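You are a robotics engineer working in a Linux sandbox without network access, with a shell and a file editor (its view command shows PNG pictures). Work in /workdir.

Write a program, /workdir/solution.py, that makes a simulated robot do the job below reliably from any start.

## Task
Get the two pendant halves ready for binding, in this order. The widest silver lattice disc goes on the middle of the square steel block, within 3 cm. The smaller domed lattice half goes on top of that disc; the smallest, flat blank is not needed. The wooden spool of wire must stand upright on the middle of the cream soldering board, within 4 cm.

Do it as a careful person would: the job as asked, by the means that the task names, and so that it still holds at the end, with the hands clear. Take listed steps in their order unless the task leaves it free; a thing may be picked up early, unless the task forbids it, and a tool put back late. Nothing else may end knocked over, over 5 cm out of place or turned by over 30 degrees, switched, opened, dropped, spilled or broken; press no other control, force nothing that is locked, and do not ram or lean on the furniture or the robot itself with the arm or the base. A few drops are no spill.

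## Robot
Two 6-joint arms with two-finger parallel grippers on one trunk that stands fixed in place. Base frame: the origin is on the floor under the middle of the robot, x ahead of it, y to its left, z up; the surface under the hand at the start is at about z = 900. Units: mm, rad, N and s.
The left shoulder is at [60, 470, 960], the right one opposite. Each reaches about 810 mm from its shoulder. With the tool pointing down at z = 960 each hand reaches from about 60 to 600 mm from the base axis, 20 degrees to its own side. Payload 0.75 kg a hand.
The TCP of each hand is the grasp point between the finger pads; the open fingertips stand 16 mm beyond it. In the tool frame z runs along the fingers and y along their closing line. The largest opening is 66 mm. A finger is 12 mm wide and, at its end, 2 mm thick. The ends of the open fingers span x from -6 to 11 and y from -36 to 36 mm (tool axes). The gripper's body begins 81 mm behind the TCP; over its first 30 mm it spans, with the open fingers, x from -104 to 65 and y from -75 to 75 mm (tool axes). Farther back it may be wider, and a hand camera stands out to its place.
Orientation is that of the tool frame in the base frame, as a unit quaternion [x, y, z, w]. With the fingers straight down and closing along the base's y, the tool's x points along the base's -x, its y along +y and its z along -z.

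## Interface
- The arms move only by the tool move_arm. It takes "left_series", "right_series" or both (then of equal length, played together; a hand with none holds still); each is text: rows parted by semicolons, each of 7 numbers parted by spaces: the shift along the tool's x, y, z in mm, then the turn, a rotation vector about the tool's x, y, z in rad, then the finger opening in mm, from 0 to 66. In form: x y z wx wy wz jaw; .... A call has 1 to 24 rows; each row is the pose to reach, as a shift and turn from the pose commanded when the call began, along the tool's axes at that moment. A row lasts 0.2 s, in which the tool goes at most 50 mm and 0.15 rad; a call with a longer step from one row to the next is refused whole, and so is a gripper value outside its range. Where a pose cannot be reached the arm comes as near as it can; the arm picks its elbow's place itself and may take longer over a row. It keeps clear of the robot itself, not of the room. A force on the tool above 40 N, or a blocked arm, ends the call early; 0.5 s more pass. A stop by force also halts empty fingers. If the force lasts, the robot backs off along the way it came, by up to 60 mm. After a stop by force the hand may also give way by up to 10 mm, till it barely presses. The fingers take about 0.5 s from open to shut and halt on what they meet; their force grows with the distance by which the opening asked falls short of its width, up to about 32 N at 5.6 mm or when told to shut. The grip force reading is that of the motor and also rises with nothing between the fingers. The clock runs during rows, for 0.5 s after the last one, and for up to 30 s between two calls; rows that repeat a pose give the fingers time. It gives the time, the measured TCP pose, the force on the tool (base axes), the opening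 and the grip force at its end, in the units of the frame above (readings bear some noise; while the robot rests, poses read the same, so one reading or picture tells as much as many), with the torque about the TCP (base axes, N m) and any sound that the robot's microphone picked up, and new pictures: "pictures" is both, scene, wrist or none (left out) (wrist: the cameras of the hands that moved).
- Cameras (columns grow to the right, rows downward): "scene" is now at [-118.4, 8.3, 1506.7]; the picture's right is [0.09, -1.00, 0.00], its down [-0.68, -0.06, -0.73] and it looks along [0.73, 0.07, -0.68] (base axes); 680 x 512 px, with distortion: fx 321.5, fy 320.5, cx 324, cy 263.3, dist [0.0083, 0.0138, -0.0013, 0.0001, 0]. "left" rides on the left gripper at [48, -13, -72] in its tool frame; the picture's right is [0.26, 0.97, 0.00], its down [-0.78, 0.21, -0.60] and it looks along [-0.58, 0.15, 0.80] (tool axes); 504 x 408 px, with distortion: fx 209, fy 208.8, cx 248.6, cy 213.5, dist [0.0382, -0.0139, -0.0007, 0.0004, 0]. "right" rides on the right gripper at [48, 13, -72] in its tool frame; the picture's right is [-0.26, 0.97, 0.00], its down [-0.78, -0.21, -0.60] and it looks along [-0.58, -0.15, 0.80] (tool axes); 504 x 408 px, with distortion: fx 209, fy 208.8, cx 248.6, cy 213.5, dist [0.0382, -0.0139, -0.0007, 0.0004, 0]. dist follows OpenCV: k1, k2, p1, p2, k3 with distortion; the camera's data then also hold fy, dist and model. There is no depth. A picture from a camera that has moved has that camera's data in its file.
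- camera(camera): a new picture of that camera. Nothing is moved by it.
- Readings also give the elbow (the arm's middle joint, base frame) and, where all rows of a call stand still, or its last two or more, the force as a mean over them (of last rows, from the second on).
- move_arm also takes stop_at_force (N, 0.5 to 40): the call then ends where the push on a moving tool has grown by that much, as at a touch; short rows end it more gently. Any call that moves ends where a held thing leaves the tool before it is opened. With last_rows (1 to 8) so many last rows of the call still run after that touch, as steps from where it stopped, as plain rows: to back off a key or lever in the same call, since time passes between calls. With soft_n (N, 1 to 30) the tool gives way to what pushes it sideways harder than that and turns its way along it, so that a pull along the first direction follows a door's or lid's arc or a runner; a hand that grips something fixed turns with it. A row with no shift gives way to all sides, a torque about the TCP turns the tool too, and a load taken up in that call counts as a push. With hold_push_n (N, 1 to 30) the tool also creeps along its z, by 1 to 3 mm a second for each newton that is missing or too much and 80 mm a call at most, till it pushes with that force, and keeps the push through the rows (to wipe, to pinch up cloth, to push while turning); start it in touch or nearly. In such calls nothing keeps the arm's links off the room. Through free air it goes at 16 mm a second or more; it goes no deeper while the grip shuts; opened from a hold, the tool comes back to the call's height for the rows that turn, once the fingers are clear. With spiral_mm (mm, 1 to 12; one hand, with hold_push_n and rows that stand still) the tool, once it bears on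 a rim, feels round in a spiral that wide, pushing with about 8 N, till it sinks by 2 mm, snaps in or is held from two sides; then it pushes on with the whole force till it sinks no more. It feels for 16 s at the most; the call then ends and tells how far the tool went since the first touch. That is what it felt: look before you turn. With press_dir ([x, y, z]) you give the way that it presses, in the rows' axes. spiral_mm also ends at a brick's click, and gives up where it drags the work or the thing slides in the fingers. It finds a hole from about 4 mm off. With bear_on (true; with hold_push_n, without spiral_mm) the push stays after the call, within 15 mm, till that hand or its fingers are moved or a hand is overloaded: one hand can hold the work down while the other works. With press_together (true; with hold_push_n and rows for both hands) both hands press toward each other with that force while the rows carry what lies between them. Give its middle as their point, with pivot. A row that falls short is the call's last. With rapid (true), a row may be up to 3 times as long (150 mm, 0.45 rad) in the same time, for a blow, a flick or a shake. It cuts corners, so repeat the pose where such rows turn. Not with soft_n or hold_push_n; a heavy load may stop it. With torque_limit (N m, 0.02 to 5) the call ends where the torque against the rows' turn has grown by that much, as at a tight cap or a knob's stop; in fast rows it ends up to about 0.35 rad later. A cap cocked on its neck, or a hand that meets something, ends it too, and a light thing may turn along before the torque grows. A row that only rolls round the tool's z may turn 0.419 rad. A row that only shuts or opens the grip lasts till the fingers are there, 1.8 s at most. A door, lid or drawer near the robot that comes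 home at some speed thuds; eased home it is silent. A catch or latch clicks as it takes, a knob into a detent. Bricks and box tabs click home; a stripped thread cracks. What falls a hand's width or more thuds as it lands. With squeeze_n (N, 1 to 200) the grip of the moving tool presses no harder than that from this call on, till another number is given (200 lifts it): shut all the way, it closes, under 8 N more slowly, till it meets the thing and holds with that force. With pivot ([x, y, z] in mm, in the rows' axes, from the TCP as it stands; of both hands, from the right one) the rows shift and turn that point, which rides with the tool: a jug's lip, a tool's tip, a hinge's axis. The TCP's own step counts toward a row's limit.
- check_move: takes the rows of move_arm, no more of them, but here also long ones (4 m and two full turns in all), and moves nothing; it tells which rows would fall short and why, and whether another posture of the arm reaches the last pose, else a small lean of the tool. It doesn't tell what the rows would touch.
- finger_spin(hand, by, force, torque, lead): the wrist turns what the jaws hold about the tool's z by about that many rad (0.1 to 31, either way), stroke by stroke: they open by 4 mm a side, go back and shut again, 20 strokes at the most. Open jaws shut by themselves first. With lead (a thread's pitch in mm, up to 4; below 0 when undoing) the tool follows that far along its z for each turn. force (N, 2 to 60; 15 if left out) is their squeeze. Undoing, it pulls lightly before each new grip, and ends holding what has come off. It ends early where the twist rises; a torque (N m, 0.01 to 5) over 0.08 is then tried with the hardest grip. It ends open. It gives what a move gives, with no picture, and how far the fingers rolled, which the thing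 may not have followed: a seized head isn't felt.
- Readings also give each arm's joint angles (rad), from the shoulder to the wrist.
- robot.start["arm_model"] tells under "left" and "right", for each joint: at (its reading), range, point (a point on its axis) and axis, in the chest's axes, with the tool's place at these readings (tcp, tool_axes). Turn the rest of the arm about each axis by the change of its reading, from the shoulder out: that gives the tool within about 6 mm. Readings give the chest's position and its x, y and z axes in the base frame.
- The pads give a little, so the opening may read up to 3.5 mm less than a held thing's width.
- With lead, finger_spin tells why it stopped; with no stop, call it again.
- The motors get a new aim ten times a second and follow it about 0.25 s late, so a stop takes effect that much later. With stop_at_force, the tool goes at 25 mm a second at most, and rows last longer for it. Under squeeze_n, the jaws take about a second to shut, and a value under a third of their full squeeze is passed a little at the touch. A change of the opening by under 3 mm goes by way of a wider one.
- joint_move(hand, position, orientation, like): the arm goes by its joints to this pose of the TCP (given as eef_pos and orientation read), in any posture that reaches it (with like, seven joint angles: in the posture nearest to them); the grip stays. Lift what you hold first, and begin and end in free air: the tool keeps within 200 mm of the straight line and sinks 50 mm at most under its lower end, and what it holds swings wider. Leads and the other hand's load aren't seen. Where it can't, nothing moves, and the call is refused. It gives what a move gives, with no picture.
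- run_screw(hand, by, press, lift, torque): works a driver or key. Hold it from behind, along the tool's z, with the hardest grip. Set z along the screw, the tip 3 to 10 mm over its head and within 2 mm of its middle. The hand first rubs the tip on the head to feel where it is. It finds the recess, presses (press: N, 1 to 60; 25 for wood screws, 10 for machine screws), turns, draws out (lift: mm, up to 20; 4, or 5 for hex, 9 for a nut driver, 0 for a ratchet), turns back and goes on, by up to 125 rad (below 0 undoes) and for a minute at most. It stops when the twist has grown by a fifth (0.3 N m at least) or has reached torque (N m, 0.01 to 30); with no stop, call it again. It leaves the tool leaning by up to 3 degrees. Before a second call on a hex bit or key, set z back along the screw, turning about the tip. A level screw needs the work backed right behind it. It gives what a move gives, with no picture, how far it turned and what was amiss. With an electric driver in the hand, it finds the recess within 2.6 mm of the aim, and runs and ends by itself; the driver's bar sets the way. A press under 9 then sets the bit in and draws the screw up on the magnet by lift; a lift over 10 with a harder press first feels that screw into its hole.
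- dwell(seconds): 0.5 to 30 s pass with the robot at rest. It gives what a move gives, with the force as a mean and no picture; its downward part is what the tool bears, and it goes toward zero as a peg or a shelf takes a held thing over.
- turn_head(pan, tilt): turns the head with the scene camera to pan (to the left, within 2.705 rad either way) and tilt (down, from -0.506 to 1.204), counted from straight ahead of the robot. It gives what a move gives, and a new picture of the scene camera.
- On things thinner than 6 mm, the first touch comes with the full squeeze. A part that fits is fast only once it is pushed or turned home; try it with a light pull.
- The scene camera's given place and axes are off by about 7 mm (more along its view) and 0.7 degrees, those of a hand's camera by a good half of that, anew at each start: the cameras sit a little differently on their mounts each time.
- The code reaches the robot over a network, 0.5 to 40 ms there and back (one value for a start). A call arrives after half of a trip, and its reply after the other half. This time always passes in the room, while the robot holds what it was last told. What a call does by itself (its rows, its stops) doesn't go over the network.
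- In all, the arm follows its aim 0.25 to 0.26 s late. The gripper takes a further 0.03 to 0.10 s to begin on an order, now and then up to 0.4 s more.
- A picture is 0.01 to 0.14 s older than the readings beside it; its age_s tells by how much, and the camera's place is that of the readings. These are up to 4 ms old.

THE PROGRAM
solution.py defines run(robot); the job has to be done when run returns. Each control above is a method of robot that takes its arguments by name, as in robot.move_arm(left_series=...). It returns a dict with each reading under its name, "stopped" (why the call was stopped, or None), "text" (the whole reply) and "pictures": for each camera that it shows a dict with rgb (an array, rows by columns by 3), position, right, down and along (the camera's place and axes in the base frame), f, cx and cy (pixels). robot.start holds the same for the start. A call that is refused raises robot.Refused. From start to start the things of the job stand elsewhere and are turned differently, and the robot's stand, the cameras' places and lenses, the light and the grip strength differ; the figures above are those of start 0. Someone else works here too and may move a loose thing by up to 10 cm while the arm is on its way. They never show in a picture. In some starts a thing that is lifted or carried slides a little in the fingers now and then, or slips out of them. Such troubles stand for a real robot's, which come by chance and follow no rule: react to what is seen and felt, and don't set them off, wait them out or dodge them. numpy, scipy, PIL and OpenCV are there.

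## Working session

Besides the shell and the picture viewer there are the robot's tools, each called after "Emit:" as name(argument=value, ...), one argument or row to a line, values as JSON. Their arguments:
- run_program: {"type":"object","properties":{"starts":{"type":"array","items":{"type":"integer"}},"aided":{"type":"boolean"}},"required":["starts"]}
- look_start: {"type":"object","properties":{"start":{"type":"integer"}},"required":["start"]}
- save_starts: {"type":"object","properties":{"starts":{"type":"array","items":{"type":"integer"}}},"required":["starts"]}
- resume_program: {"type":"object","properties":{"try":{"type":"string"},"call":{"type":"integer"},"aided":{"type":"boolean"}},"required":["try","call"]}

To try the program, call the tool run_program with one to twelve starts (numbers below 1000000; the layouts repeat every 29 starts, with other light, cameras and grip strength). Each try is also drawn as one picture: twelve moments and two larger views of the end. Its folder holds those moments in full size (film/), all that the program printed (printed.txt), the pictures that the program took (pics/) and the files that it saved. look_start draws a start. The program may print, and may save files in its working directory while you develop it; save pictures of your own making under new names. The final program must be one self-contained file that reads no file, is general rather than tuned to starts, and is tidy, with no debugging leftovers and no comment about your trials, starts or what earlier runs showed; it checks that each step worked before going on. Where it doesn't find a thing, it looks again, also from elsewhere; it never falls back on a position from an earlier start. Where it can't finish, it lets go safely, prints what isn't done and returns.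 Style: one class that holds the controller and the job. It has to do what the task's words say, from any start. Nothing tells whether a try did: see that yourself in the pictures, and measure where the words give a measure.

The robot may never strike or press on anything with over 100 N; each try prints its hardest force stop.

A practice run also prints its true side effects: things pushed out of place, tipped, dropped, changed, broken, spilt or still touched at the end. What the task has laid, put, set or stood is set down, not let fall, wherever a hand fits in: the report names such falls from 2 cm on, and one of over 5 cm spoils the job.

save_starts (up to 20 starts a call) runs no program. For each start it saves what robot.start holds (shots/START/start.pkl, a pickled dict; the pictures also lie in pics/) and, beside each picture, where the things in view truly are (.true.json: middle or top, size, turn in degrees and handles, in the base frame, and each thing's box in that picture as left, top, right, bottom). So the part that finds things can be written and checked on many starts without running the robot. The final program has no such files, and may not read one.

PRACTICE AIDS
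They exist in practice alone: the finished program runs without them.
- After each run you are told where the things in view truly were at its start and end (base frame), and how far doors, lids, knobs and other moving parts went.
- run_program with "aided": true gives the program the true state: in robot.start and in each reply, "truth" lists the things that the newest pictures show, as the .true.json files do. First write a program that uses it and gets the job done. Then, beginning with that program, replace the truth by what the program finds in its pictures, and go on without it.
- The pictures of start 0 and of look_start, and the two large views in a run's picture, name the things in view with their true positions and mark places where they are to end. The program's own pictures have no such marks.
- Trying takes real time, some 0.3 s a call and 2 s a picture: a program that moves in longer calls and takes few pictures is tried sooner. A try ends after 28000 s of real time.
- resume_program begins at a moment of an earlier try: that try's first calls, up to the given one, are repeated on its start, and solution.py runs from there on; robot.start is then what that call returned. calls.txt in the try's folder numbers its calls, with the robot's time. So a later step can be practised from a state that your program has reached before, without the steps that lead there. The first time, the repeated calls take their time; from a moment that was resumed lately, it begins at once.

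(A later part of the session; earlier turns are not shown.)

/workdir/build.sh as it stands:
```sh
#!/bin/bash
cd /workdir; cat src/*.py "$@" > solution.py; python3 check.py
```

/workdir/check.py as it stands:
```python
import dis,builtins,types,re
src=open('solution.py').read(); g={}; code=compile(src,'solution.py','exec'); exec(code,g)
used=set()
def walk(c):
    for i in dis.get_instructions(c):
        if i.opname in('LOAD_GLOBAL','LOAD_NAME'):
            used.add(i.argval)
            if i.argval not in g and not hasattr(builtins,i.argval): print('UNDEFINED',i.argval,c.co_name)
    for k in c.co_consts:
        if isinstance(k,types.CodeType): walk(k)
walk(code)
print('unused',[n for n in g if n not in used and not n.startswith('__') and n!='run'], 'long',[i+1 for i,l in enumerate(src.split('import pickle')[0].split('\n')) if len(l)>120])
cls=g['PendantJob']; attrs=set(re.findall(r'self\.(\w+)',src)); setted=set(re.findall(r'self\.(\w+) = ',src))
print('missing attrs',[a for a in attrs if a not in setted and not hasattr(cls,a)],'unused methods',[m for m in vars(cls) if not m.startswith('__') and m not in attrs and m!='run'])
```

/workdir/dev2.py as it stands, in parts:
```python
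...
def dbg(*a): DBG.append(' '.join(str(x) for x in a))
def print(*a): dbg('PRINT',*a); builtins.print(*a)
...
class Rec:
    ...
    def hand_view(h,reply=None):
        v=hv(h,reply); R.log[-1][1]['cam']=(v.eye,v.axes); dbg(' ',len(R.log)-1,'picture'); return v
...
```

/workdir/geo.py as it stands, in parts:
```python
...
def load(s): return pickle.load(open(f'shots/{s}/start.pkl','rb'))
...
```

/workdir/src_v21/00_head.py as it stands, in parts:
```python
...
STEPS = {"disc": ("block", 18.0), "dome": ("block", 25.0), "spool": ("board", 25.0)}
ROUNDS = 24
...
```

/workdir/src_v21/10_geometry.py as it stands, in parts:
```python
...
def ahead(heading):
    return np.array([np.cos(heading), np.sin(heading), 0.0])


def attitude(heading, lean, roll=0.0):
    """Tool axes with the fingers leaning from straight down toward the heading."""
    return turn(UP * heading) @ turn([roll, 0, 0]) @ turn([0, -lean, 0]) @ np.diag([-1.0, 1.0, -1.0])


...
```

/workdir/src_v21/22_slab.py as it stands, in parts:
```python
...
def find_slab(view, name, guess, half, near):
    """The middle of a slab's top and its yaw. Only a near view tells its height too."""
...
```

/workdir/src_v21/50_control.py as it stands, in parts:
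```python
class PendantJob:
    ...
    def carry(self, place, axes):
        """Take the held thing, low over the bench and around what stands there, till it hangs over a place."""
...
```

```bash
cd /workdir && cat src/18_outline.py src/22_slab.py src/30_scene.py; grep -l "do not hold the spool" runs/0*/printed.txt | tr '\n' ' '
```

```text
# ---------------------------------------------------------------- outlines

def make_search(view, centre, half, step, margin):
    """A level grid of places, and a probe that averages an image over points around each of them."""
    places = level_grid(centre, half, step, centre[2])
    rows, columns = places.shape[:2]
    margin = step * np.ceil(margin / step + 1)
    levels = {}

    def probe(image, points):
        total = np.zeros((rows, columns), np.float32)
        for x, y, z in points:
            key = id(image), round(z)
            if key not in levels:
                levels[key] = sample(view, image, level_grid(centre, np.add(half, margin), step, centre[2] + key[1]))
            i, j = round((margin + x) / step), round((margin + y) / step)
            total += levels[key][i:i + rows, j:j + columns]
        return total / len(points)

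    return places, probe


def peaks(score, places, count=1, apart=30.0):
    """The best (score, place) pairs, some way apart."""
    score, found = score.copy(), []
    for _ in range(count):
        index = np.unravel_index(score.argmax(), score.shape)
        found.append((float(score[index]), places[index]))
        score[np.linalg.norm(places - places[index], axis=-1) < apart] = -np.inf
    return found


def fit_outline(view, image, shape, pose, spreads, reaches, order, clear):
    """Shift, tilt and turn a shape (points and tangents) onto the steps (order 1) or ridges (order 2) near it.

    The pose is x, y, z, two tilts and the yaw; spreads tell how far each may be from the one given.
    """
    points, tangents = shape
    first = pose = np.array(pose, float)

    def pixels_at(trial, model=points):
        return project(view, trial[:3] + model @ (turn([trial[3], trial[4], 0]) @ turn(UP * trial[5])).T)

    for reach in reaches:
        pixels = pixels_at(pose)
        along = pixels_at(pose, points + tangents) - pixels
        normals = np.c_[-along[:, 1], along[:, 0]] / (np.linalg.norm(along, axis=1)[:, None] + 1e-9)
        inside = np.all((pixels > reach + 2) & (pixels < np.array(image.shape[1::-1]) - reach - 3), axis=1)
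        offsets = np.arange(-reach - 4, reach + 4.01, 0.2)
        profile = pick_pixels(image, pixels[:, None] + normals[:, None] * offsets[None, :, None])
        edge = -ndimage.gaussian_filter(profile, (0.6, 5.0), order=(0, order), mode="nearest")[:, 20:-20]
        found = pixels + normals * offsets[20:-20][edge.argmax(1)][:, None]
        weight = np.clip(edge.max(1) * 5 ** order / clear, 0, 1) * inside

        def misses(trial):
            return np.clip(((pixels_at(trial) - found) * normals).sum(1), -99, 99)

        pose = least_squares(lambda trial: np.r_[misses(trial) * weight, (trial - first) / spreads], pose,
                             loss=forgiving(len(points), reach / 5), x_scale=[1, 1, 1, 0.03, 0.03, 0.03],
                             max_nfev=15).x
    seen = float(np.mean((np.abs(misses(pose)) < 0.3 * reaches[-1]) & (weight > 0.5)))
    return SimpleNamespace(centre=pose[:3], tilt=pose[3:5], yaw=pose[5], seen=seen)


def forgiving(count, scale):
    """A loss that lets the first count residuals be outliers and keeps the others quadratic."""
    def loss(squares):
        softness = np.where(np.arange(len(squares)) < count, scale ** 2, 1e6)
        ratio = 1 + squares / softness
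        return np.array([softness * np.log(ratio), 1 / ratio, np.zeros(len(squares))])
    return loss


def ring(radius, z=0.0, count=96):
    return radius * circle(count) + z * UP, np.cross(UP, circle(count)) / 10


# --------------------------------------------------------- block and board

def grey_image(view):
    """About 0.4 on grey or cream, -0.4 on the red bench and 0 where it is too dark to tell."""
    rgb = blur(view.rgb, 0.6)
    return np.clip(np.log(greyness(rgb) / 0.68), -0.5, 0.4) * np.clip((rgb.max(-1) - 15) / 30, 0, 1)


def slab_shape(name, yaw, eye, count):
    """The outline of a slab from an eye's place relative to it. The block's sides mirror the bench."""
    side, height = SLABS[name]
    points, tangents = [], []
    for outward in circle(4):
        faces_eye = (turn(UP * yaw) @ outward) @ eye > side / 2
        drop = height if name == "board" and faces_eye else 0.0
        along = np.cross(UP, outward)
        points += [side * (outward / 2 + share * along) - drop * UP for share in np.linspace(-0.44, 0.44, count)]
        tangents += [along] * count
    return np.array(points), np.array(tangents)


def find_slab(view, name, guess, half, near):
    """The middle of a slab's top and its yaw. Only a near view tells its height too."""
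    image = grey_image(view)
    if near and name == "board":    # it may overhang the grey floor, from which only its brightness tells it
        green = blur(view.rgb[..., 1], 0.6) + 15
        bench = np.median(green[image <= np.percentile(image, 10)])
        image = (image + np.clip(np.log(green / (1.4 * bench)), -0.4, 0.5)) / 2
    places, probe = make_search(view, guess, half, 2.5, SLABS[name][0] * 0.75 + 8)
    best = (-np.inf, guess, 0.0)
    for yaw in np.arange(0, np.pi / 2, np.pi / 30):
        points, tangents = (part @ turn(UP * yaw).T for part in slab_shape(name, yaw, view.eye - guess, 8))
        outward = np.cross(tangents, UP) * np.resize([4.0, 8.0], len(points))[:, None]
        for rise in (-12, -8, -4, 0, 4, 8, 12) if near else (-25, 0, 25):
            score = probe(image, points - outward + rise * UP) - probe(image, points + outward + rise * UP)
            index = np.unravel_index(score.argmax(), score.shape)
            if score[index] > best[0]:
                best = (score[index], places[index] + rise * UP, yaw)
    score, centre, yaw = best
    spreads, reaches = ([20, 20, 8, 0.02, 0.02, 1], (12, 8, 5, 5)) if near else ([50, 50, 50, 1e-3, 1e-3, 1], (4, 3))
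    slab = fit_outline(view, image, slab_shape(name, yaw, view.eye - centre, 24), [*centre, 0, 0, yaw],
                       spreads, reaches, 1, 0.07)
    if not near:
        slab.centre = along_sight(view, slab.centre, guess[2])
    slab.side, slab.score = SLABS[name][0], score
    return slab


# --------------------------------------------------------------- the scene

def covered(view, things):
    """The pixels in which these things show."""
    mask = np.zeros(view.rgb.shape[:2], np.uint8)
    for x, y, radius, top in (post for thing in things for post in thing.posts):
        corners = np.vstack([ring(radius + 4, z, 12)[0] for z in (BENCH, top)]) + [x, y, 0]
        cv2.fillConvexPoly(mask, cv2.convexHull(project(view, corners).round().astype(np.int32)), 1)
    return mask > 0


def sectors(probe, image, radius):
    return np.sort([probe(image, part) for part in np.split(radius * circle(24), 8)], 0)


def lattices_on_bench(view, known):
    """The (score, foot) of small grey rounds that lie free on the bench; clear ones score over 1."""
    grey = grey_image(view)
    grey[known] = np.median(sample(view, grey, level_grid(MIDDLE, EXTENT, 10.0, BENCH)))
    places, probe = make_search(view, MIDDLE + 3 * UP, EXTENT, 2.0, 40)
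    around = sectors(probe, grey, 27)[4:].mean(0) / 2 + sectors(probe, grey, 39)[4:].mean(0) / 2
    return peaks((sectors(probe, grey, 13)[:4].mean(0) - around) / 0.3, places - 3 * UP, 6)


def lattices_on_slab(view, slab, known):
    """The (score, foot) of small patterned rounds on a slab's plain top; clear ones score over 1."""
    places = level_grid(slab.centre, 0.75 * slab.side, 2.0, slab.centre[2])
    top = ((inset(slab, places) > 9) & (sample(view, np.float32(known), places) == 0)).astype(np.float32)
    brightness = sample(view, log_colours(view)[2], places)
    pattern = np.abs(brightness - blur(brightness * top, 2.5) / (blur(top, 2.5) + 1e-6))
    round_patch = np.float32(np.linalg.norm(level_grid([0, 0], 20, 2.0, 0), axis=-1) <= 20)
    score = cv2.filter2D(np.minimum(pattern, 0.12) * top, -1, round_patch / round_patch.sum()) / 0.035
    return peaks(score, places, 2, 36.0)


def other_things(scene, wanted):
    """Posts as tall as the picture allows, wherever it shows something that is not bench, known or wanted.

    Only slender shapes can be tall, and those get a wide berth.
    """
    view, known = scene.view, scene.known | covered(scene.view, [wanted])
    redness = blur(log_colours(view)[0], 0.8)
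    thing = ((ndimage.grey_closing(blur(redness, 2), 51) - redness > 0.22) & ~known).astype(np.uint8)
    thing = ndimage.grey_opening(thing, 3)
    slender = thing & ~ndimage.maximum_filter(ndimage.minimum_filter(thing, 25), 55)
    feet = level_grid(MIDDLE, np.add(EXTENT, (0, 200)), 10.0, BENCH)
    layers = [sample(view, thing if z < LOW else slender, feet + z * UP) for z in range(5, 180, 10)]
    heights = 10.0 * np.cumprod(layers, 0).sum(0)
    return np.dstack([feet[..., :2], np.where(heights > 2 * LOW, BERTH, 5.0), BENCH + heights])[heights > 0]


def shine(view, foot):
    """How brightly a lattice piece mirrors the lamp: the shallow disc does so least and the flat blank most."""
    patch = sample(view, view.rgb, level_grid(foot, 11, 2.0, foot[2] + 3))
    return float(np.log(patch.mean() + 1) + 4 * np.log(greyness(patch)).mean())


def spool_candidate(foot, lying, axis, rank):
    """Hand tools look much like a lying spool, so that is never clear from afar."""
    height = 2 * SPOOL_RADIUS if lying else SPOOL_HEIGHT
    posts = np.vstack([round_post(foot + end * lying * axis, SPOOL_RADIUS, height) for end in (-12, 12)])
    return SimpleNamespace(kind=None, foot=foot, lying=lying, axis=axis, posts=posts, rank=rank,
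                           clear=rank < -1.5 and not lying)


def changed_places(before, view):
    """The places on the bench that differ most between two pictures from the same viewpoint."""
    change = sum(np.abs(blur(new - old, 1.0)) for new, old in zip(log_colours(view), log_colours(before)))
    places = level_grid(MIDDLE, EXTENT, 2.0, BENCH)
    score = blur(np.minimum(sample(view, change, places + SPOOL_RADIUS * UP), 0.6), 6.0)
    return [place for _, place in peaks(score, places, 5, 40.0)]


def spools_in_scene(view, slabs, changes):
    """What may be the spool. At the places that changed while it was handled, faint matches count too."""
    searches = [(lying, MIDDLE, EXTENT, 3, 0.0) for lying in (False, True)]
    searches += [(True, place, 24, 1, 1.0) for place in changes]
    spools = []
    for lying, middle, half, count, bonus in searches:
        for score, foot, marks in search_spool(view, middle, half, lying, count):
            for slab in slabs:
                raised = along_sight(view, foot + 2 * marks.middle, slab.centre[2] + 2 * marks.middle[2])
                if inset(slab, raised) > 0:
                    foot = raised - 2 * marks.middle
            if score > 1.0 - 0.7 * bonus:
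                spools.append(spool_candidate(foot, lying, marks.axis, -score - bonus))
    return spools


def read_scene(view, changes):
    """What the head's camera shows: the slabs, and what may be the spool or a lattice piece."""
    slabs = {name: find_slab(view, name, MIDDLE + height * UP, EXTENT, False) for name, (_, height) in SLABS.items()}
    for slab in slabs.values():
        slab.posts = slab_posts(slab)
    spools = spools_in_scene(view, slabs.values(), changes)
    behind_spool = covered(view, [spool for spool in spools if spool.clear])
    known = behind_spool | covered(view, slabs.values())
    found = lattices_on_bench(view, known)
    for slab in slabs.values():
        found += lattices_on_slab(view, slab, behind_spool)
    lattices = [SimpleNamespace(kind=None, foot=foot, lying=False, clear=score > 1,
                                rank=shine(view, foot) + max(length(foot[:2]) - 650, 0) / 150,
                                posts=round_post(foot, RIM_RADIUS + 1, HEIGHTS["dome"]))
                for score, foot in found if score > 0.6]
    known |= covered(view, [lattice for lattice in lattices if lattice.clear])
    return SimpleNamespace(view=view, slabs=slabs, spools=spools, lattices=lattices, known=known)
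runs/010_start11/printed.txt runs/019_start128/printed.txt runs/019_start130/printed.txt runs/021_start130/printed.txt runs/025_start159/printed.txt 
```

```bash
cd /workdir && cat dev2.py | head -80; cat brief.sh; cat mkres.py; grep -c . runs/036_start195/debug.txt; grep -n "find_slab" runs/036_start19[0-5]/debug.txt | grep -i board | head -20 | cut -c1-220
```

```text
import pickle, traceback, inspect, builtins
np.set_printoptions(precision=1,suppress=True,linewidth=200)
DBG=[]
def dbg(*a): DBG.append(' '.join(str(x) for x in a))
def print(*a): dbg('PRINT',*a); builtins.print(*a)
NAMES={'disc':'part-formed pendant half','dome':'finished pendant half','spool':'binding wire spool','block':'steel bench block','board':'soldering board'}
class Rec:
    def __init__(s,robot):
        s.r=robot; s.start=robot.start; s.Refused=robot.Refused; s.log=[('start',{},robot.start)]; s.T={}; s.job=None; s.upd(robot.start)
    def upd(s,r):
        for th in r.get('truth') or []:
            if 'centre' in th and 'size' in th:
                old=s.T.get(th['name']); s.T[th['name']]=th
                if old and 'ring' not in th['name'].split() and (length(np.array(old['centre'])-th['centre'])>2.5 or abs(old.get('tilt',0)-th.get('tilt',0))>2): dbg('      T',th['name'][:9],th['centre'],th.get('tilt'))
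    def __getattr__(s,n):
        def f(**kw):
            st=[fr.function for fr in inspect.stack(0)[1:8] if fr.function not in('send','attempt','run','advance','hand_view','pick_up','put_down','<lambda>','w')]
            tag='/'.join(st[:3][::-1]); r=getattr(s.r,n)(**kw)
            if n=='move_arm':
                h='left' if 'left_series' in kw else 'right'; R=Rotation.from_quat(r[h+'_orientation']).as_matrix()
                dbg(' ',len(s.log),tag,h[0],np.array(r[h+'_eef_pos'])+R@TIP,'F',r[h+'_force'],r[h+'_finger_gap'])
            s.upd(r)
            s.log.append((n+':'+tag,dict(kw=kw,reply=s.job.reply if n=='camera' else None,cmd=dict(s.job.command),T=dict(s.T)),r)); return r
        return f
def spy(name,show):
    g=globals()[name]
    def w(*a,**k):
        r=g(*a,**k); dbg('   *',name,show(r)); return r
    globals()[name]=w
def run(robot):
    DBG.clear(); R=Rec(robot); j=R.job=PendantJob(R)
    fit=lambda r:f'{r.centre} tilt {np.degrees(r.tilt)} seen {r.seen:.2f} score {getattr(r,"score",0):.2f}'+(f' dip {r.dip:.2f} {r.axis}' if hasattr(r,'dip') else '')
    for n in('find_rim','find_slab','find_spool'): spy(n,fit)
    spy('bowl_depth',lambda r:f'{r[0]} {r[1]:.2f}'); spy('calibrate_mount',lambda r:r and f'{r.eye} {r.contrast:.2f}')
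    spy('plan_grip',lambda g:g and f'{g.name} {g.hand} cost - lean {g.lean:.2f} head {g.heading:.2f} {g.last_heading:.2f}')
    spy('plan_lying_grip',lambda g:g and f'{g.hand} lean {g.lean:.2f} head {g.heading:.2f}')
    spy('plan_carry',lambda w:f'top {max(p[2] for p,_ in w):.0f} first {w[0][0]} mid {w[len(w)//2][0]} end {w[-1][0]}')
    spy('read_scene',lambda S:' '.join(f'{"Y" if t.lying else k}{t.foot.astype(int)}{"+" if t.clear else "-"}{t.rank:.1f}' for k,T in(('S',S.spools),('L',S.lattices)) for t in T))
    hv=j.hand_view
    def hand_view(h,reply=None):
        v=hv(h,reply); R.log[-1][1]['cam']=(v.eye,v.axes); dbg(' ',len(R.log)-1,'picture'); return v
    j.hand_view=hand_view
    try:
        globals().get('hook',lambda *a:None)(j,R); j.run()
    except Exception: dbg(traceback.format_exc()); builtins.print(traceback.format_exc()[-300:])
    finally: pickle.dump(R.log,open('log.pkl','wb')); open('debug.txt','w').write('\n'.join(DBG)+'\n')
#!/bin/bash
# brief.sh run start from to
awk -v a=$3 -v b=$4 '{ if ($1 ~ /^[0-9]+$/) n=$1; if (n>=a && n<=b) print }' runs/$(printf %03d $1)_start$2/debug.txt | grep -v -e "park/" -e "picture" -e "tilt \[-\?0\. *-\?0\.\]" -e "tilt \[ 0\. -0\.\]" -e calibrate -e plan_carry | sed 's/  */ /g; s/\/follow//; s/\/nudge//; s/\.[0-9]\([], ]\)/\1/g; s/surround_//; s/\[ /[/g' | cut -c1-${5:-130}
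from show import *
L=loadlog(sys.argv[1]); n=int(sys.argv[2]); cmd={h:(c[0].tolist(),c[1].tolist()) for h,c in L[n+1][1]['cmd'].items()}
open('hook_res.py','w').write(f'''MODEL={L[0][2]["arm_model"]!r}
_run=run
def run(robot):
    robot.start.setdefault('arm_model',MODEL); _run(robot)
def hook(j,R):
    global ROUNDS; ROUNDS=5
    j.command={{h:(np.array(c[0]),np.array(c[1])) for h,c in {cmd!r}.items()}}; j.done={sys.argv[3].split(',')!r}
''')
print(L[n][0],L[n+1][0])
378
```

```bash
cd /workdir && cat > t60.py <<'EOF'
import glob,re,os
rows=[]
for d in sorted(glob.glob('runs/0*_start*')):
    n=int(d[5:8])
    if n<12 or not os.path.exists(d+'/debug.txt'): continue
    L=open(d+'/debug.txt').read().splitlines()
    name=None; last=None; lean=None
    for l in L:
        m=re.match(r'\s+\* plan_grip (\w+) \w+ cost - lean (\S+)',l)
        if m: name,lean=m.groups()
        if 'plan_lying' in l: name='lying'
        if re.match(r'\s+\d+ \S+ [lr] \[',l): last=l
        if l.startswith('PRINT Trouble') and ('left the' in l or 'do not hold' in l or 'slip' in l or 'leav' in l or 'held' in l):
            print(d[5:],name,lean,re.sub(r' +',' ',last)[:80],'|',l[14:50])
EOF
python3 t60.py
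```

```text
013_start13 dome 0.45  108 set_down/sink/nudge l [501.4 146.5 919.6] F [-5.6, 4.5, 0.0] 5.5 |  stopped in row 1 (left hand): the h
013_start24 dome 0.45  133 hover/reach/follow l [568.4 200.7 961.9] F [-7.0, 2.7, -3.0] 0.0 |  stopped in row 1 (left hand): the h
013_start7 dome 0.50  83 grasp/set_jaw l [599.9 160.8 926.1] F [12.7, -7.1, -1.6] 0.0 |  the fingers, 0 mm apart, do not hol
013_start9 dome 0.45  75 grasp/set_jaw l [515.4 194.3 924.7] F [-1.0, -0.1, 4.0] 0.0 |  the fingers, 0 mm apart, do not hol
014_start108 disc 0.45  18 sight_goal/carry/follow l [495.7 221.6 938. ] F [6.1, -3.4, 1.9] 15.8 |  stopped in row 24 (left hand): the 
014_start108 disc 0.45  37 sight_goal/carry/follow l [509.2 208.8 935.3] F [14.6, -7.6, 2.1] 2.4 |  stopped in row 8 (left hand): the h
014_start108 disc 0.45  55 grasp/set_jaw l [475.7 205.7 902.5] F [0.6, -1.2, 8.6] 0.1 |  the fingers, 0 mm apart, do not hol
014_start108 disc 0.50  75 grasp/set_jaw l [476.4 201.7 901.8] F [-4.3, 1.4, 3.6] 0.0 |  the fingers, 0 mm apart, do not hol
014_start108 disc 0.45  95 grasp/set_jaw l [472.5 198.9 900.9] F [-2.4, 0.5, 6.0] 0.0 |  the fingers, 0 mm apart, do not hol
014_start108 disc 0.45  115 grasp/set_jaw l [466. 205.3 901. ] F [3.2, -1.8, 7.7] 0.0 |  the fingers, 0 mm apart, do not hol
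015_start1 disc 0.45  66 carry/follow l [435.5 243.1 923.6] F [7.4, -8.2, 1.0] 15.4 |  stopped in row 23 (left hand): the 
015_start11 disc 0.45  137 carry/reach/follow l [402.5 11. 941. ] F [-1.0, 0.9, 0.5] 4.2 |  stopped in row 5 (left hand): the h
015_start4 dome 0.45  101 grasp/set_jaw l [369.2 66. 910.5] F [-0.2, -0.1, 0.2] 16.8 |  stopped in row 3 (left hand): the h
015_start4 dome 0.45  127 grasp/set_jaw l [375.2 89.2 898.3] F [-2.5, 1.6, 4.1] 0.0 |  the fingers, 0 mm apart, do not hol
015_start4 dome 0.45  151 grasp/set_jaw l [410.8 92. 903.6] F [-0.4, 2.0, 5.3] 15.0 |  the fingers, 15 mm apart, do not ho
015_start4 dome 0.45  152 recover/set_jaw l [410.8 92. 903.6] F [0.1, 1.8, 5.6] 15.0 |  the fingers, 15 mm apart, do not ho
015_start4 dome 0.45  155 let_down/sink/nudge l [413.2 92.1 904.6] F [-0.3, 3.2, -0.8] 0.0 |  stopped in row 1 (left hand): the h
015_start4 dome 0.45  177 carry/reach/follow l [410.5 84. 940.6] F [-0.3, -1.5, 3.8] 18.0 |  stopped in row 5 (left hand): the h
015_start4 dome 0.45  206 grasp/set_jaw l [415. 81.2 904.1] F [3.0, -4.4, 8.9] 15.3 |  the fingers, 15 mm apart, do not ho
015_start4 dome 0.45  207 recover/set_jaw l [415. 81.3 904.1] F [2.1, -2.9, 8.7] 15.3 |  the fingers, 15 mm apart, do not ho
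015_start4 dome 0.45  239 grasp/set_jaw l [409.1 83. 897.2] F [-2.1, 1.5, 4.9] 0.0 |  the fingers, 0 mm apart, do not hol
015_start4 dome 0.45  274 set_down/sink/nudge l [323.5 50.6 913. ] F [-0.7, 1.0, 0.2] 15.9 |  stopped in row 1 (left hand): the h
016_start1 disc 0.45  68 carry/reach/follow l [406.6 277.5 935.4] F [0.5, -1.8, -0.3] 0.0 |  stopped in row 5 (left hand): the h
016_start1 disc 0.45  91 carry/follow l [359.5 222.8 983.8] F [7.0, -2.0, 3.0] 4.2 |  stopped in row 24 (left hand): the 
016_start1 disc 0.45  191 grasp/set_jaw l [440.3 309.2 894.9] F [-7.2, 0.6, 9.2] 0.0 |  the fingers, 0 mm apart, do not hol
016_start1 disc 0.55  217 carry/follow l [454.5 321.7 924.3] F [9.9, -8.7, 1.0] 15.7 |  stopped in row 21 (left hand): the 
016_start1 disc 0.45  243 grasp/set_jaw l [459.1 322.2 894.5] F [-4.6, -2.9, 11.2] 0.0 |  the fingers, 0 mm apart, do not hol
016_start4 disc 0.45  17 sight_goal/carry/follow l [474.9 211.4 932.2] F [14.5, -9.4, 0.3] 0.0 |  stopped in row 13 (left hand): the 
016_start4 dome 0.45  155 set_down/sink/nudge l [319.7 45.6 912. ] F [-1.9, 1.5, -1.4] 11.1 |  stopped in row 1 (left hand): the h
017_start117 spool 0.85  85 carry/reach/follow l [589.1 17.3 964.8] F [3.5, -4.6, 2.7] 0.0 |  stopped in row 3 (left hand): the h
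017_start123 spool 0.90  120 sight_goal/carry/follow l [456.4 -74.2 979.6] F [-13.2, 15.8, -2.8] 0.0 |  stopped in row 23 (left hand): the 
018_start123 disc 0.50  25 sight_goal/carry/follow l [566.1 173.3 933.4] F [16.9, -9.3, 1.5] 18.3 |  stopped in row 7 (left hand): the h
019_start128 disc 0.85  14 grasp/set_jaw l [434.4 155.5 904.4] F [-0.5, 0.8, -1.2] 19.0 |  stopped in row 3 (left hand): the h
019_start128 disc 0.85  15 recover/set_jaw l [436.4 155.3 908.1] F [1.8, 1.4, 3.8] 11.0 |  the fingers, 11 mm apart, do not ho
019_start128 disc 0.85  18 let_down/sink/nudge l [435.5 154. 902.1] F [-1.4, 0.7, -0.9] 0.0 |  stopped in row 1 (left hand): the h
019_start128 spool 0.75  113 grasp/set_jaw r [574.8 14.6 917.8] F [-19.4, -17.0, -2.0] 0.0 |  the fingers, 0 mm apart, do not hol
019_start129 spool 0.60  86 sight_goal/carry/follow r [436. -96.9 969.4] F [-11.8, -9.5, -3.9] 0.0 |  stopped in row 17 (right hand): the
019_start130 spool 0.90  105 grasp/set_jaw l [679.1 28.9 899.7] F [-26.0, 19.2, 1.0] 25.0 |  the fingers, 25 mm apart, do not ho
019_start130 spool 0.90  106 recover/set_jaw l [679.1 28.8 899.7] F [-22.1, 16.8, 1.6] 25.0 |  the fingers, 25 mm apart, do not ho
019_start132 spool 0.90  102 sight_goal/carry/follow l [493.9 -17. 966.5] F [-11.7, 13.1, -2.5] 0.0 |  stopped in row 24 (left hand): the 
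020_start137 spool 0.70  94 sight_goal/carry/follow l [472.1 48.5 957.1] F [-13.2, 13.4, -3.1] 0.0 |  stopped in row 13 (left hand): the 
020_start142 disc 0.45  26 sight_goal/carry/follow l [447.5 291.9 916.9] F [13.8, -7.1, 1.2] 16.1 |  stopped in row 10 (left hand): the 
020_start142 spool 0.75  118 sight_goal/carry/follow r [ 374.8 -144.4 970.1] F [4.2, 4.6, 4.4] 8.8 |  stopped in row 24 (right hand): the
020_start142 spool 0.75  119 recover/set_jaw r [ 374. -144.4 969.6] F [0.9, 2.0, 2.2] 0.0 |  stopped in row 1 (right hand): the 
020_start146 spool 0.85  99 sight_goal/carry/follow l [471.6 7.8 982.3] F [-2.5, 1.9, 2.4] 0.0 |  stopped in row 14 (left hand): the 
020_start146 lying 0.85  121 carry/reach/follow r [505.3 -9. 934.2] F [-2.6, -1.8, -0.3] 0.0 |  stopped in row 3 (right hand): the 
021_start130 spool 0.95  16 release/reach/follow l [628.3 58. 962.9] F [22.8, -16.1, 0.7] 66.0 |  the fingers, 0 mm apart, do not hol
021_start131 lying 0.70  116 carry/reach/follow r [ 403.7 -262.5 928.2] F [0.1, -0.8, -0.2] 0.0 |  stopped in row 1 (right hand): the 
021_start131 spool 0.60  268 sight_goal/carry/follow r [ 370.9 -207.5 955.4] F [1.2, 1.6, 0.8] 0.0 |  stopped in row 14 (right hand): the
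022_start131 lying 0.70  39 carry/follow r [ 486.2 -136. 926.6] F [-12.1, -13.2, -1.4] 0.0 |  stopped in row 14 (right hand): the
023_start121 lying 0.60  254 carry/follow r [ 463.3 -255.3 932.1] F [0.3, -0.3, 1.6] 0.0 |  stopped in row 10 (right hand): the
023_start121 lying 0.60  276 carry/follow r [ 419.9 -116.9 946.2] F [8.4, 7.0, 3.1] 14.3 |  stopped in row 20 (right hand): the
024_start137 spool 0.60  143 sight_goal/carry/follow l [337.3 111. 964.4] F [2.3, -4.5, 2.4] 0.0 |  stopped in row 20 (left hand): the 
025_start148 spool 0.85  95 sight_goal/carry/follow l [387. -12.1 970.1] F [-7.4, 12.2, -3.4] 0.0 |  stopped in row 7 (left hand): the h
025_start154 disc 0.45  18 sight_goal/carry/follow l [473.1 205.9 940.6] F [7.5, -4.4, 4.2] 7.3 |  stopped in row 24 (left hand): the 
025_start154 spool 0.60  123 sight_goal/carry/follow r [ 445.6 -104.3 972.1] F [-10.5, -9.3, -2.9] 0.0 |  stopped in row 14 (right hand): the
025_start154 spool 0.60  140 sight_goal/carry/follow r [ 414.5 -115.1 971.9] F [-10.5, -10.0, -3.6] 0.0 |  stopped in row 13 (right hand): the
025_start159 spool 0.95  93 release/reach/follow l [636.9 55.4 971. ] F [24.4, -17.3, 1.1] 65.9 |  the fingers, 0 mm apart, do not hol
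029_start163 disc 0.45  38 sight_goal/carry/follow l [479.2 50. 920. ] F [-9.1, 9.7, -3.2] 16.2 |  stopped in row 14 (left hand): the 
033_start174 disc 0.45  24 sight_goal/carry/follow l [518.1 255.4 934.1] F [16.0, -8.9, 0.1] 3.6 |  stopped in row 11 (left hand): the 
033_start174 spool 0.95  135 carry/reach/follow l [687.7 46.5 956.1] F [-21.3, 14.5, -5.9] 0.0 |  stopped in row 3 (left hand): the h
033_start174 spool 0.95  136 recover/set_jaw l [688.1 47. 956.3] F [12.8, -7.9, 4.0] 0.0 |  stopped in row 1 (left hand): the h
035_start174 spool 1.05  21 sight_goal/carry/follow l [632.7 67.6 972.4] F [-16.7, 9.9, 1.6] 0.0 |  stopped in row 11 (left hand): the 
036_start195 spool 0.60  98 sight_goal/carry/follow l [278. 60.6 964.6] F [-1.5, 3.1, -2.8] 0.0 |  stopped in row 24 (left hand): the 
```

```bash
cd /workdir && cat > t61.py <<'EOF'
import glob,re,os,numpy as np
rows=[]
for d in sorted(glob.glob('runs/0*_start*')):
    n=int(d[5:8])
    if n<17 or not os.path.exists(d+'/debug.txt'): continue
    L=open(d+'/debug.txt').read().splitlines()
    name=None; last=None; lean=None
    for l in L:
        m=re.match(r'\s+\* plan_grip (\w+) \w+ cost - lean (\S+)',l)
        if m: name,lean=m.groups()
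        if re.match(r'\s+\d+ \S+ [lr] \[',l): last=l
        if '* find_slab' in l and name=='spool' and last and 'sight_goal' in last:
            tip=[float(x) for x in re.search(r'\[(.*?)\]',last).group(1).split()]
            c=[float(x) for x in re.search(r'\[(.*?)\]',l).group(1).split()]
            rows.append((int(d.split('start')[1]),float(lean),*tip,*c,float(re.search(r'seen (\S+)',l).group(1))))
rows=np.array(rows); np.set_printoptions(precision=2,suppress=True,linewidth=200)
print(len(rows)); print('tip x pct',np.percentile(rows[:,2],[0,5,10,25,50,75,100])); print('board x',np.percentile(rows[:,5],[0,5,10,25,50,75,100]))
for lo,hi in((0.5,0.62),(0.62,0.78),(0.78,0.92),(0.92,1.3)):
    s=rows[(rows[:,1]>lo)&(rows[:,1]<hi)]; print(lo,hi,len(s),np.percentile(s[:,8],[0,10,50,90]))
print(rows[np.argsort(rows[:,2])[:8]])
EOF
python3 t61.py; ls shots | head -3; python3 - <<'EOF'
import json,glob
d=json.load(open(sorted(glob.glob('/workdir/shots/*/pics/*scene*.true.json'))[0]))
for t in (d if isinstance(d,list) else d.get('things',d)): print(str(t)[:160])
EOF
```

```text
117
tip x pct [235.   247.6  254.18 284.6  303.8  329.4  408.3 ]
board x [296.1  303.98 305.66 325.2  346.6  373.3  483.3 ]
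0.5 0.62 66 [0.44 0.51 0.64 0.73]
0.62 0.78 21 [0.55 0.6  0.69 0.8 ]
0.78 0.92 18 [0.6  0.61 0.71 0.78]
0.92 1.3 12 [0.32 0.54 0.69 0.77]
[[ 133.      0.6   235.   -325.3   969.    303.   -268.    910.9     0.73]
 [ 133.      0.6   235.1  -325.7   968.6   303.2  -267.9   910.8     0.72]
 [ 133.      0.6   235.5  -323.2   958.6   303.5  -267.6   910.2     0.61]
 [ 191.      0.6   239.   -325.    968.6   304.1  -266.8   910.7     0.7 ]
 [ 125.      0.6   246.9  -193.6   961.    307.8  -129.1   910.7     0.55]
 [ 162.      0.6   247.2  -323.1   971.8   302.9  -267.3   911.3     0.71]
 [ 171.      0.75  247.7  -252.1   967.6   305.6  -184.9   903.6     0.6 ]
 [ 113.      0.75  248.7  -250.8   957.2   305.   -184.3   906.1     0.78]]
0
1
10
{'name': 'part-formed pendant half', 'centre': [461.0, 305.0, 902.0], 'size': [41.0, 41.0, 5.0], 'yaw': 46.0, 'tilt': 0, 'foot_top_z': [900.0, 905.0], 'box': [2
{'name': 'steel bench block', 'top': [600.0, 221.0, 920.0], 'size': [80.0, 80.0], 'yaw': 63.0}
{'name': 'finished pendant half', 'centre': [325.0, 286.0, 904.0], 'size': [41.0, 41.0, 8.0], 'yaw': 131.0, 'tilt': 0, 'foot_top_z': [900.0, 908.0], 'box': [212
{'name': 'binding wire spool', 'centre': [679.0, 56.0, 925.0], 'size': [33.0, 33.0, 50.0], 'yaw': -179.0, 'tilt': 0, 'foot_top_z': [900.0, 950.0], 'box': [326, 
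{'name': 'soldering board', 'top': [400.0, 82.0, 914.0], 'size': [120.0, 120.0], 'yaw': -11.0}
{'name': 'soldering board', 'centre': [400.0, 82.0, 907.0], 'size': [150.0, 150.0, 14.0], 'yaw': -9.0, 'tilt': 0, 'foot_top_z': [900.0, 914.0], 'box': [274, 270
{'name': 'gas knob', 'centre': [610.0, -387.0, 1056.0], 'handles': [[610.0, -387.0, 1058.0]], 'moves': 'turns', 'axis': [0.0, 0.0, 1.0], 'pivot': [610.0, -387.0
{'name': 'spark button', 'centre': [601.0, -361.0, 1025.0], 'handles': [[599.0, -357.0, 1025.0]], 'moves': 'slides', 'axis': [0.34, -0.94, 0.0], 'now': -0.0, 's
{'name': 'medium doming die', 'centre': [610.0, 370.0, 926.0], 'size': [87.0, 87.0, 52.0], 'yaw': -90.0, 'tilt': 0, 'foot_top_z': [900.0, 952.0], 'box': [207, 2
{'name': 'steel bench block', 'centre': [600.0, 221.0, 910.0], 'size': [100.0, 100.0, 20.0], 'yaw': 69.0, 'tilt': 0, 'foot_top_z': [900.0, 920.0], 'box': [249, 
{'name': 'butane torch', 'centre': [616.0, -403.0, 972.0], 'size': [102.0, 68.0, 145.0], 'yaw': -70.0, 'tilt': 0, 'foot_top_z': [900.0, 1045.0], 'box': [474, 20
{'name': 'medium ball punch', 'centre': [610.0, 566.0, 955.0], 'size': [32.0, 32.0, 94.0], 'yaw': -90.0, 'tilt': 180, 'foot_top_z': [908.0, 1002.0]}
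{'name': 'nail brush', 'centre': [562.0, -700.0, 917.0], 'size': [95.0, 36.0, 34.0], 'yaw': -90.0, 'tilt': 0, 'foot_top_z': [900.0, 934.0], 'box': [599, 257, 64
```

```bash
cd /workdir && cat > hook_back.py <<'EOF'
def hook(j,R):
    global STEPS,ROUNDS; STEPS={'spool':("board",25.0)}; ROUNDS=2
    sg=j.sight_goal
    def sight_goal():
        grip=j.held; middle=grip.target+j.offset; axes=attitude(grip.heading,grip.lean,grip.roll)
        for b in (25,45,60):
            j.carry(middle-b*ahead(grip.heading),axes)
            s=find_slab(j.hand_view(grip.hand),'board',middle,120,True); R.log[-1][1]['guess']=middle
            dbg('BACK',b,round(grip.lean,2),s.centre,np.degrees(s.tilt),round(s.seen,2))
        r=sg(); dbg('BACK',80,round(grip.lean,2),r[0],'guess',middle); return r
    j.sight_goal=sight_goal
EOF
bash build.sh dev2.py hook_back.py | tail -3
```

```text
unused ['NAMES', 'hook'] long []
missing attrs [] unused methods []
```

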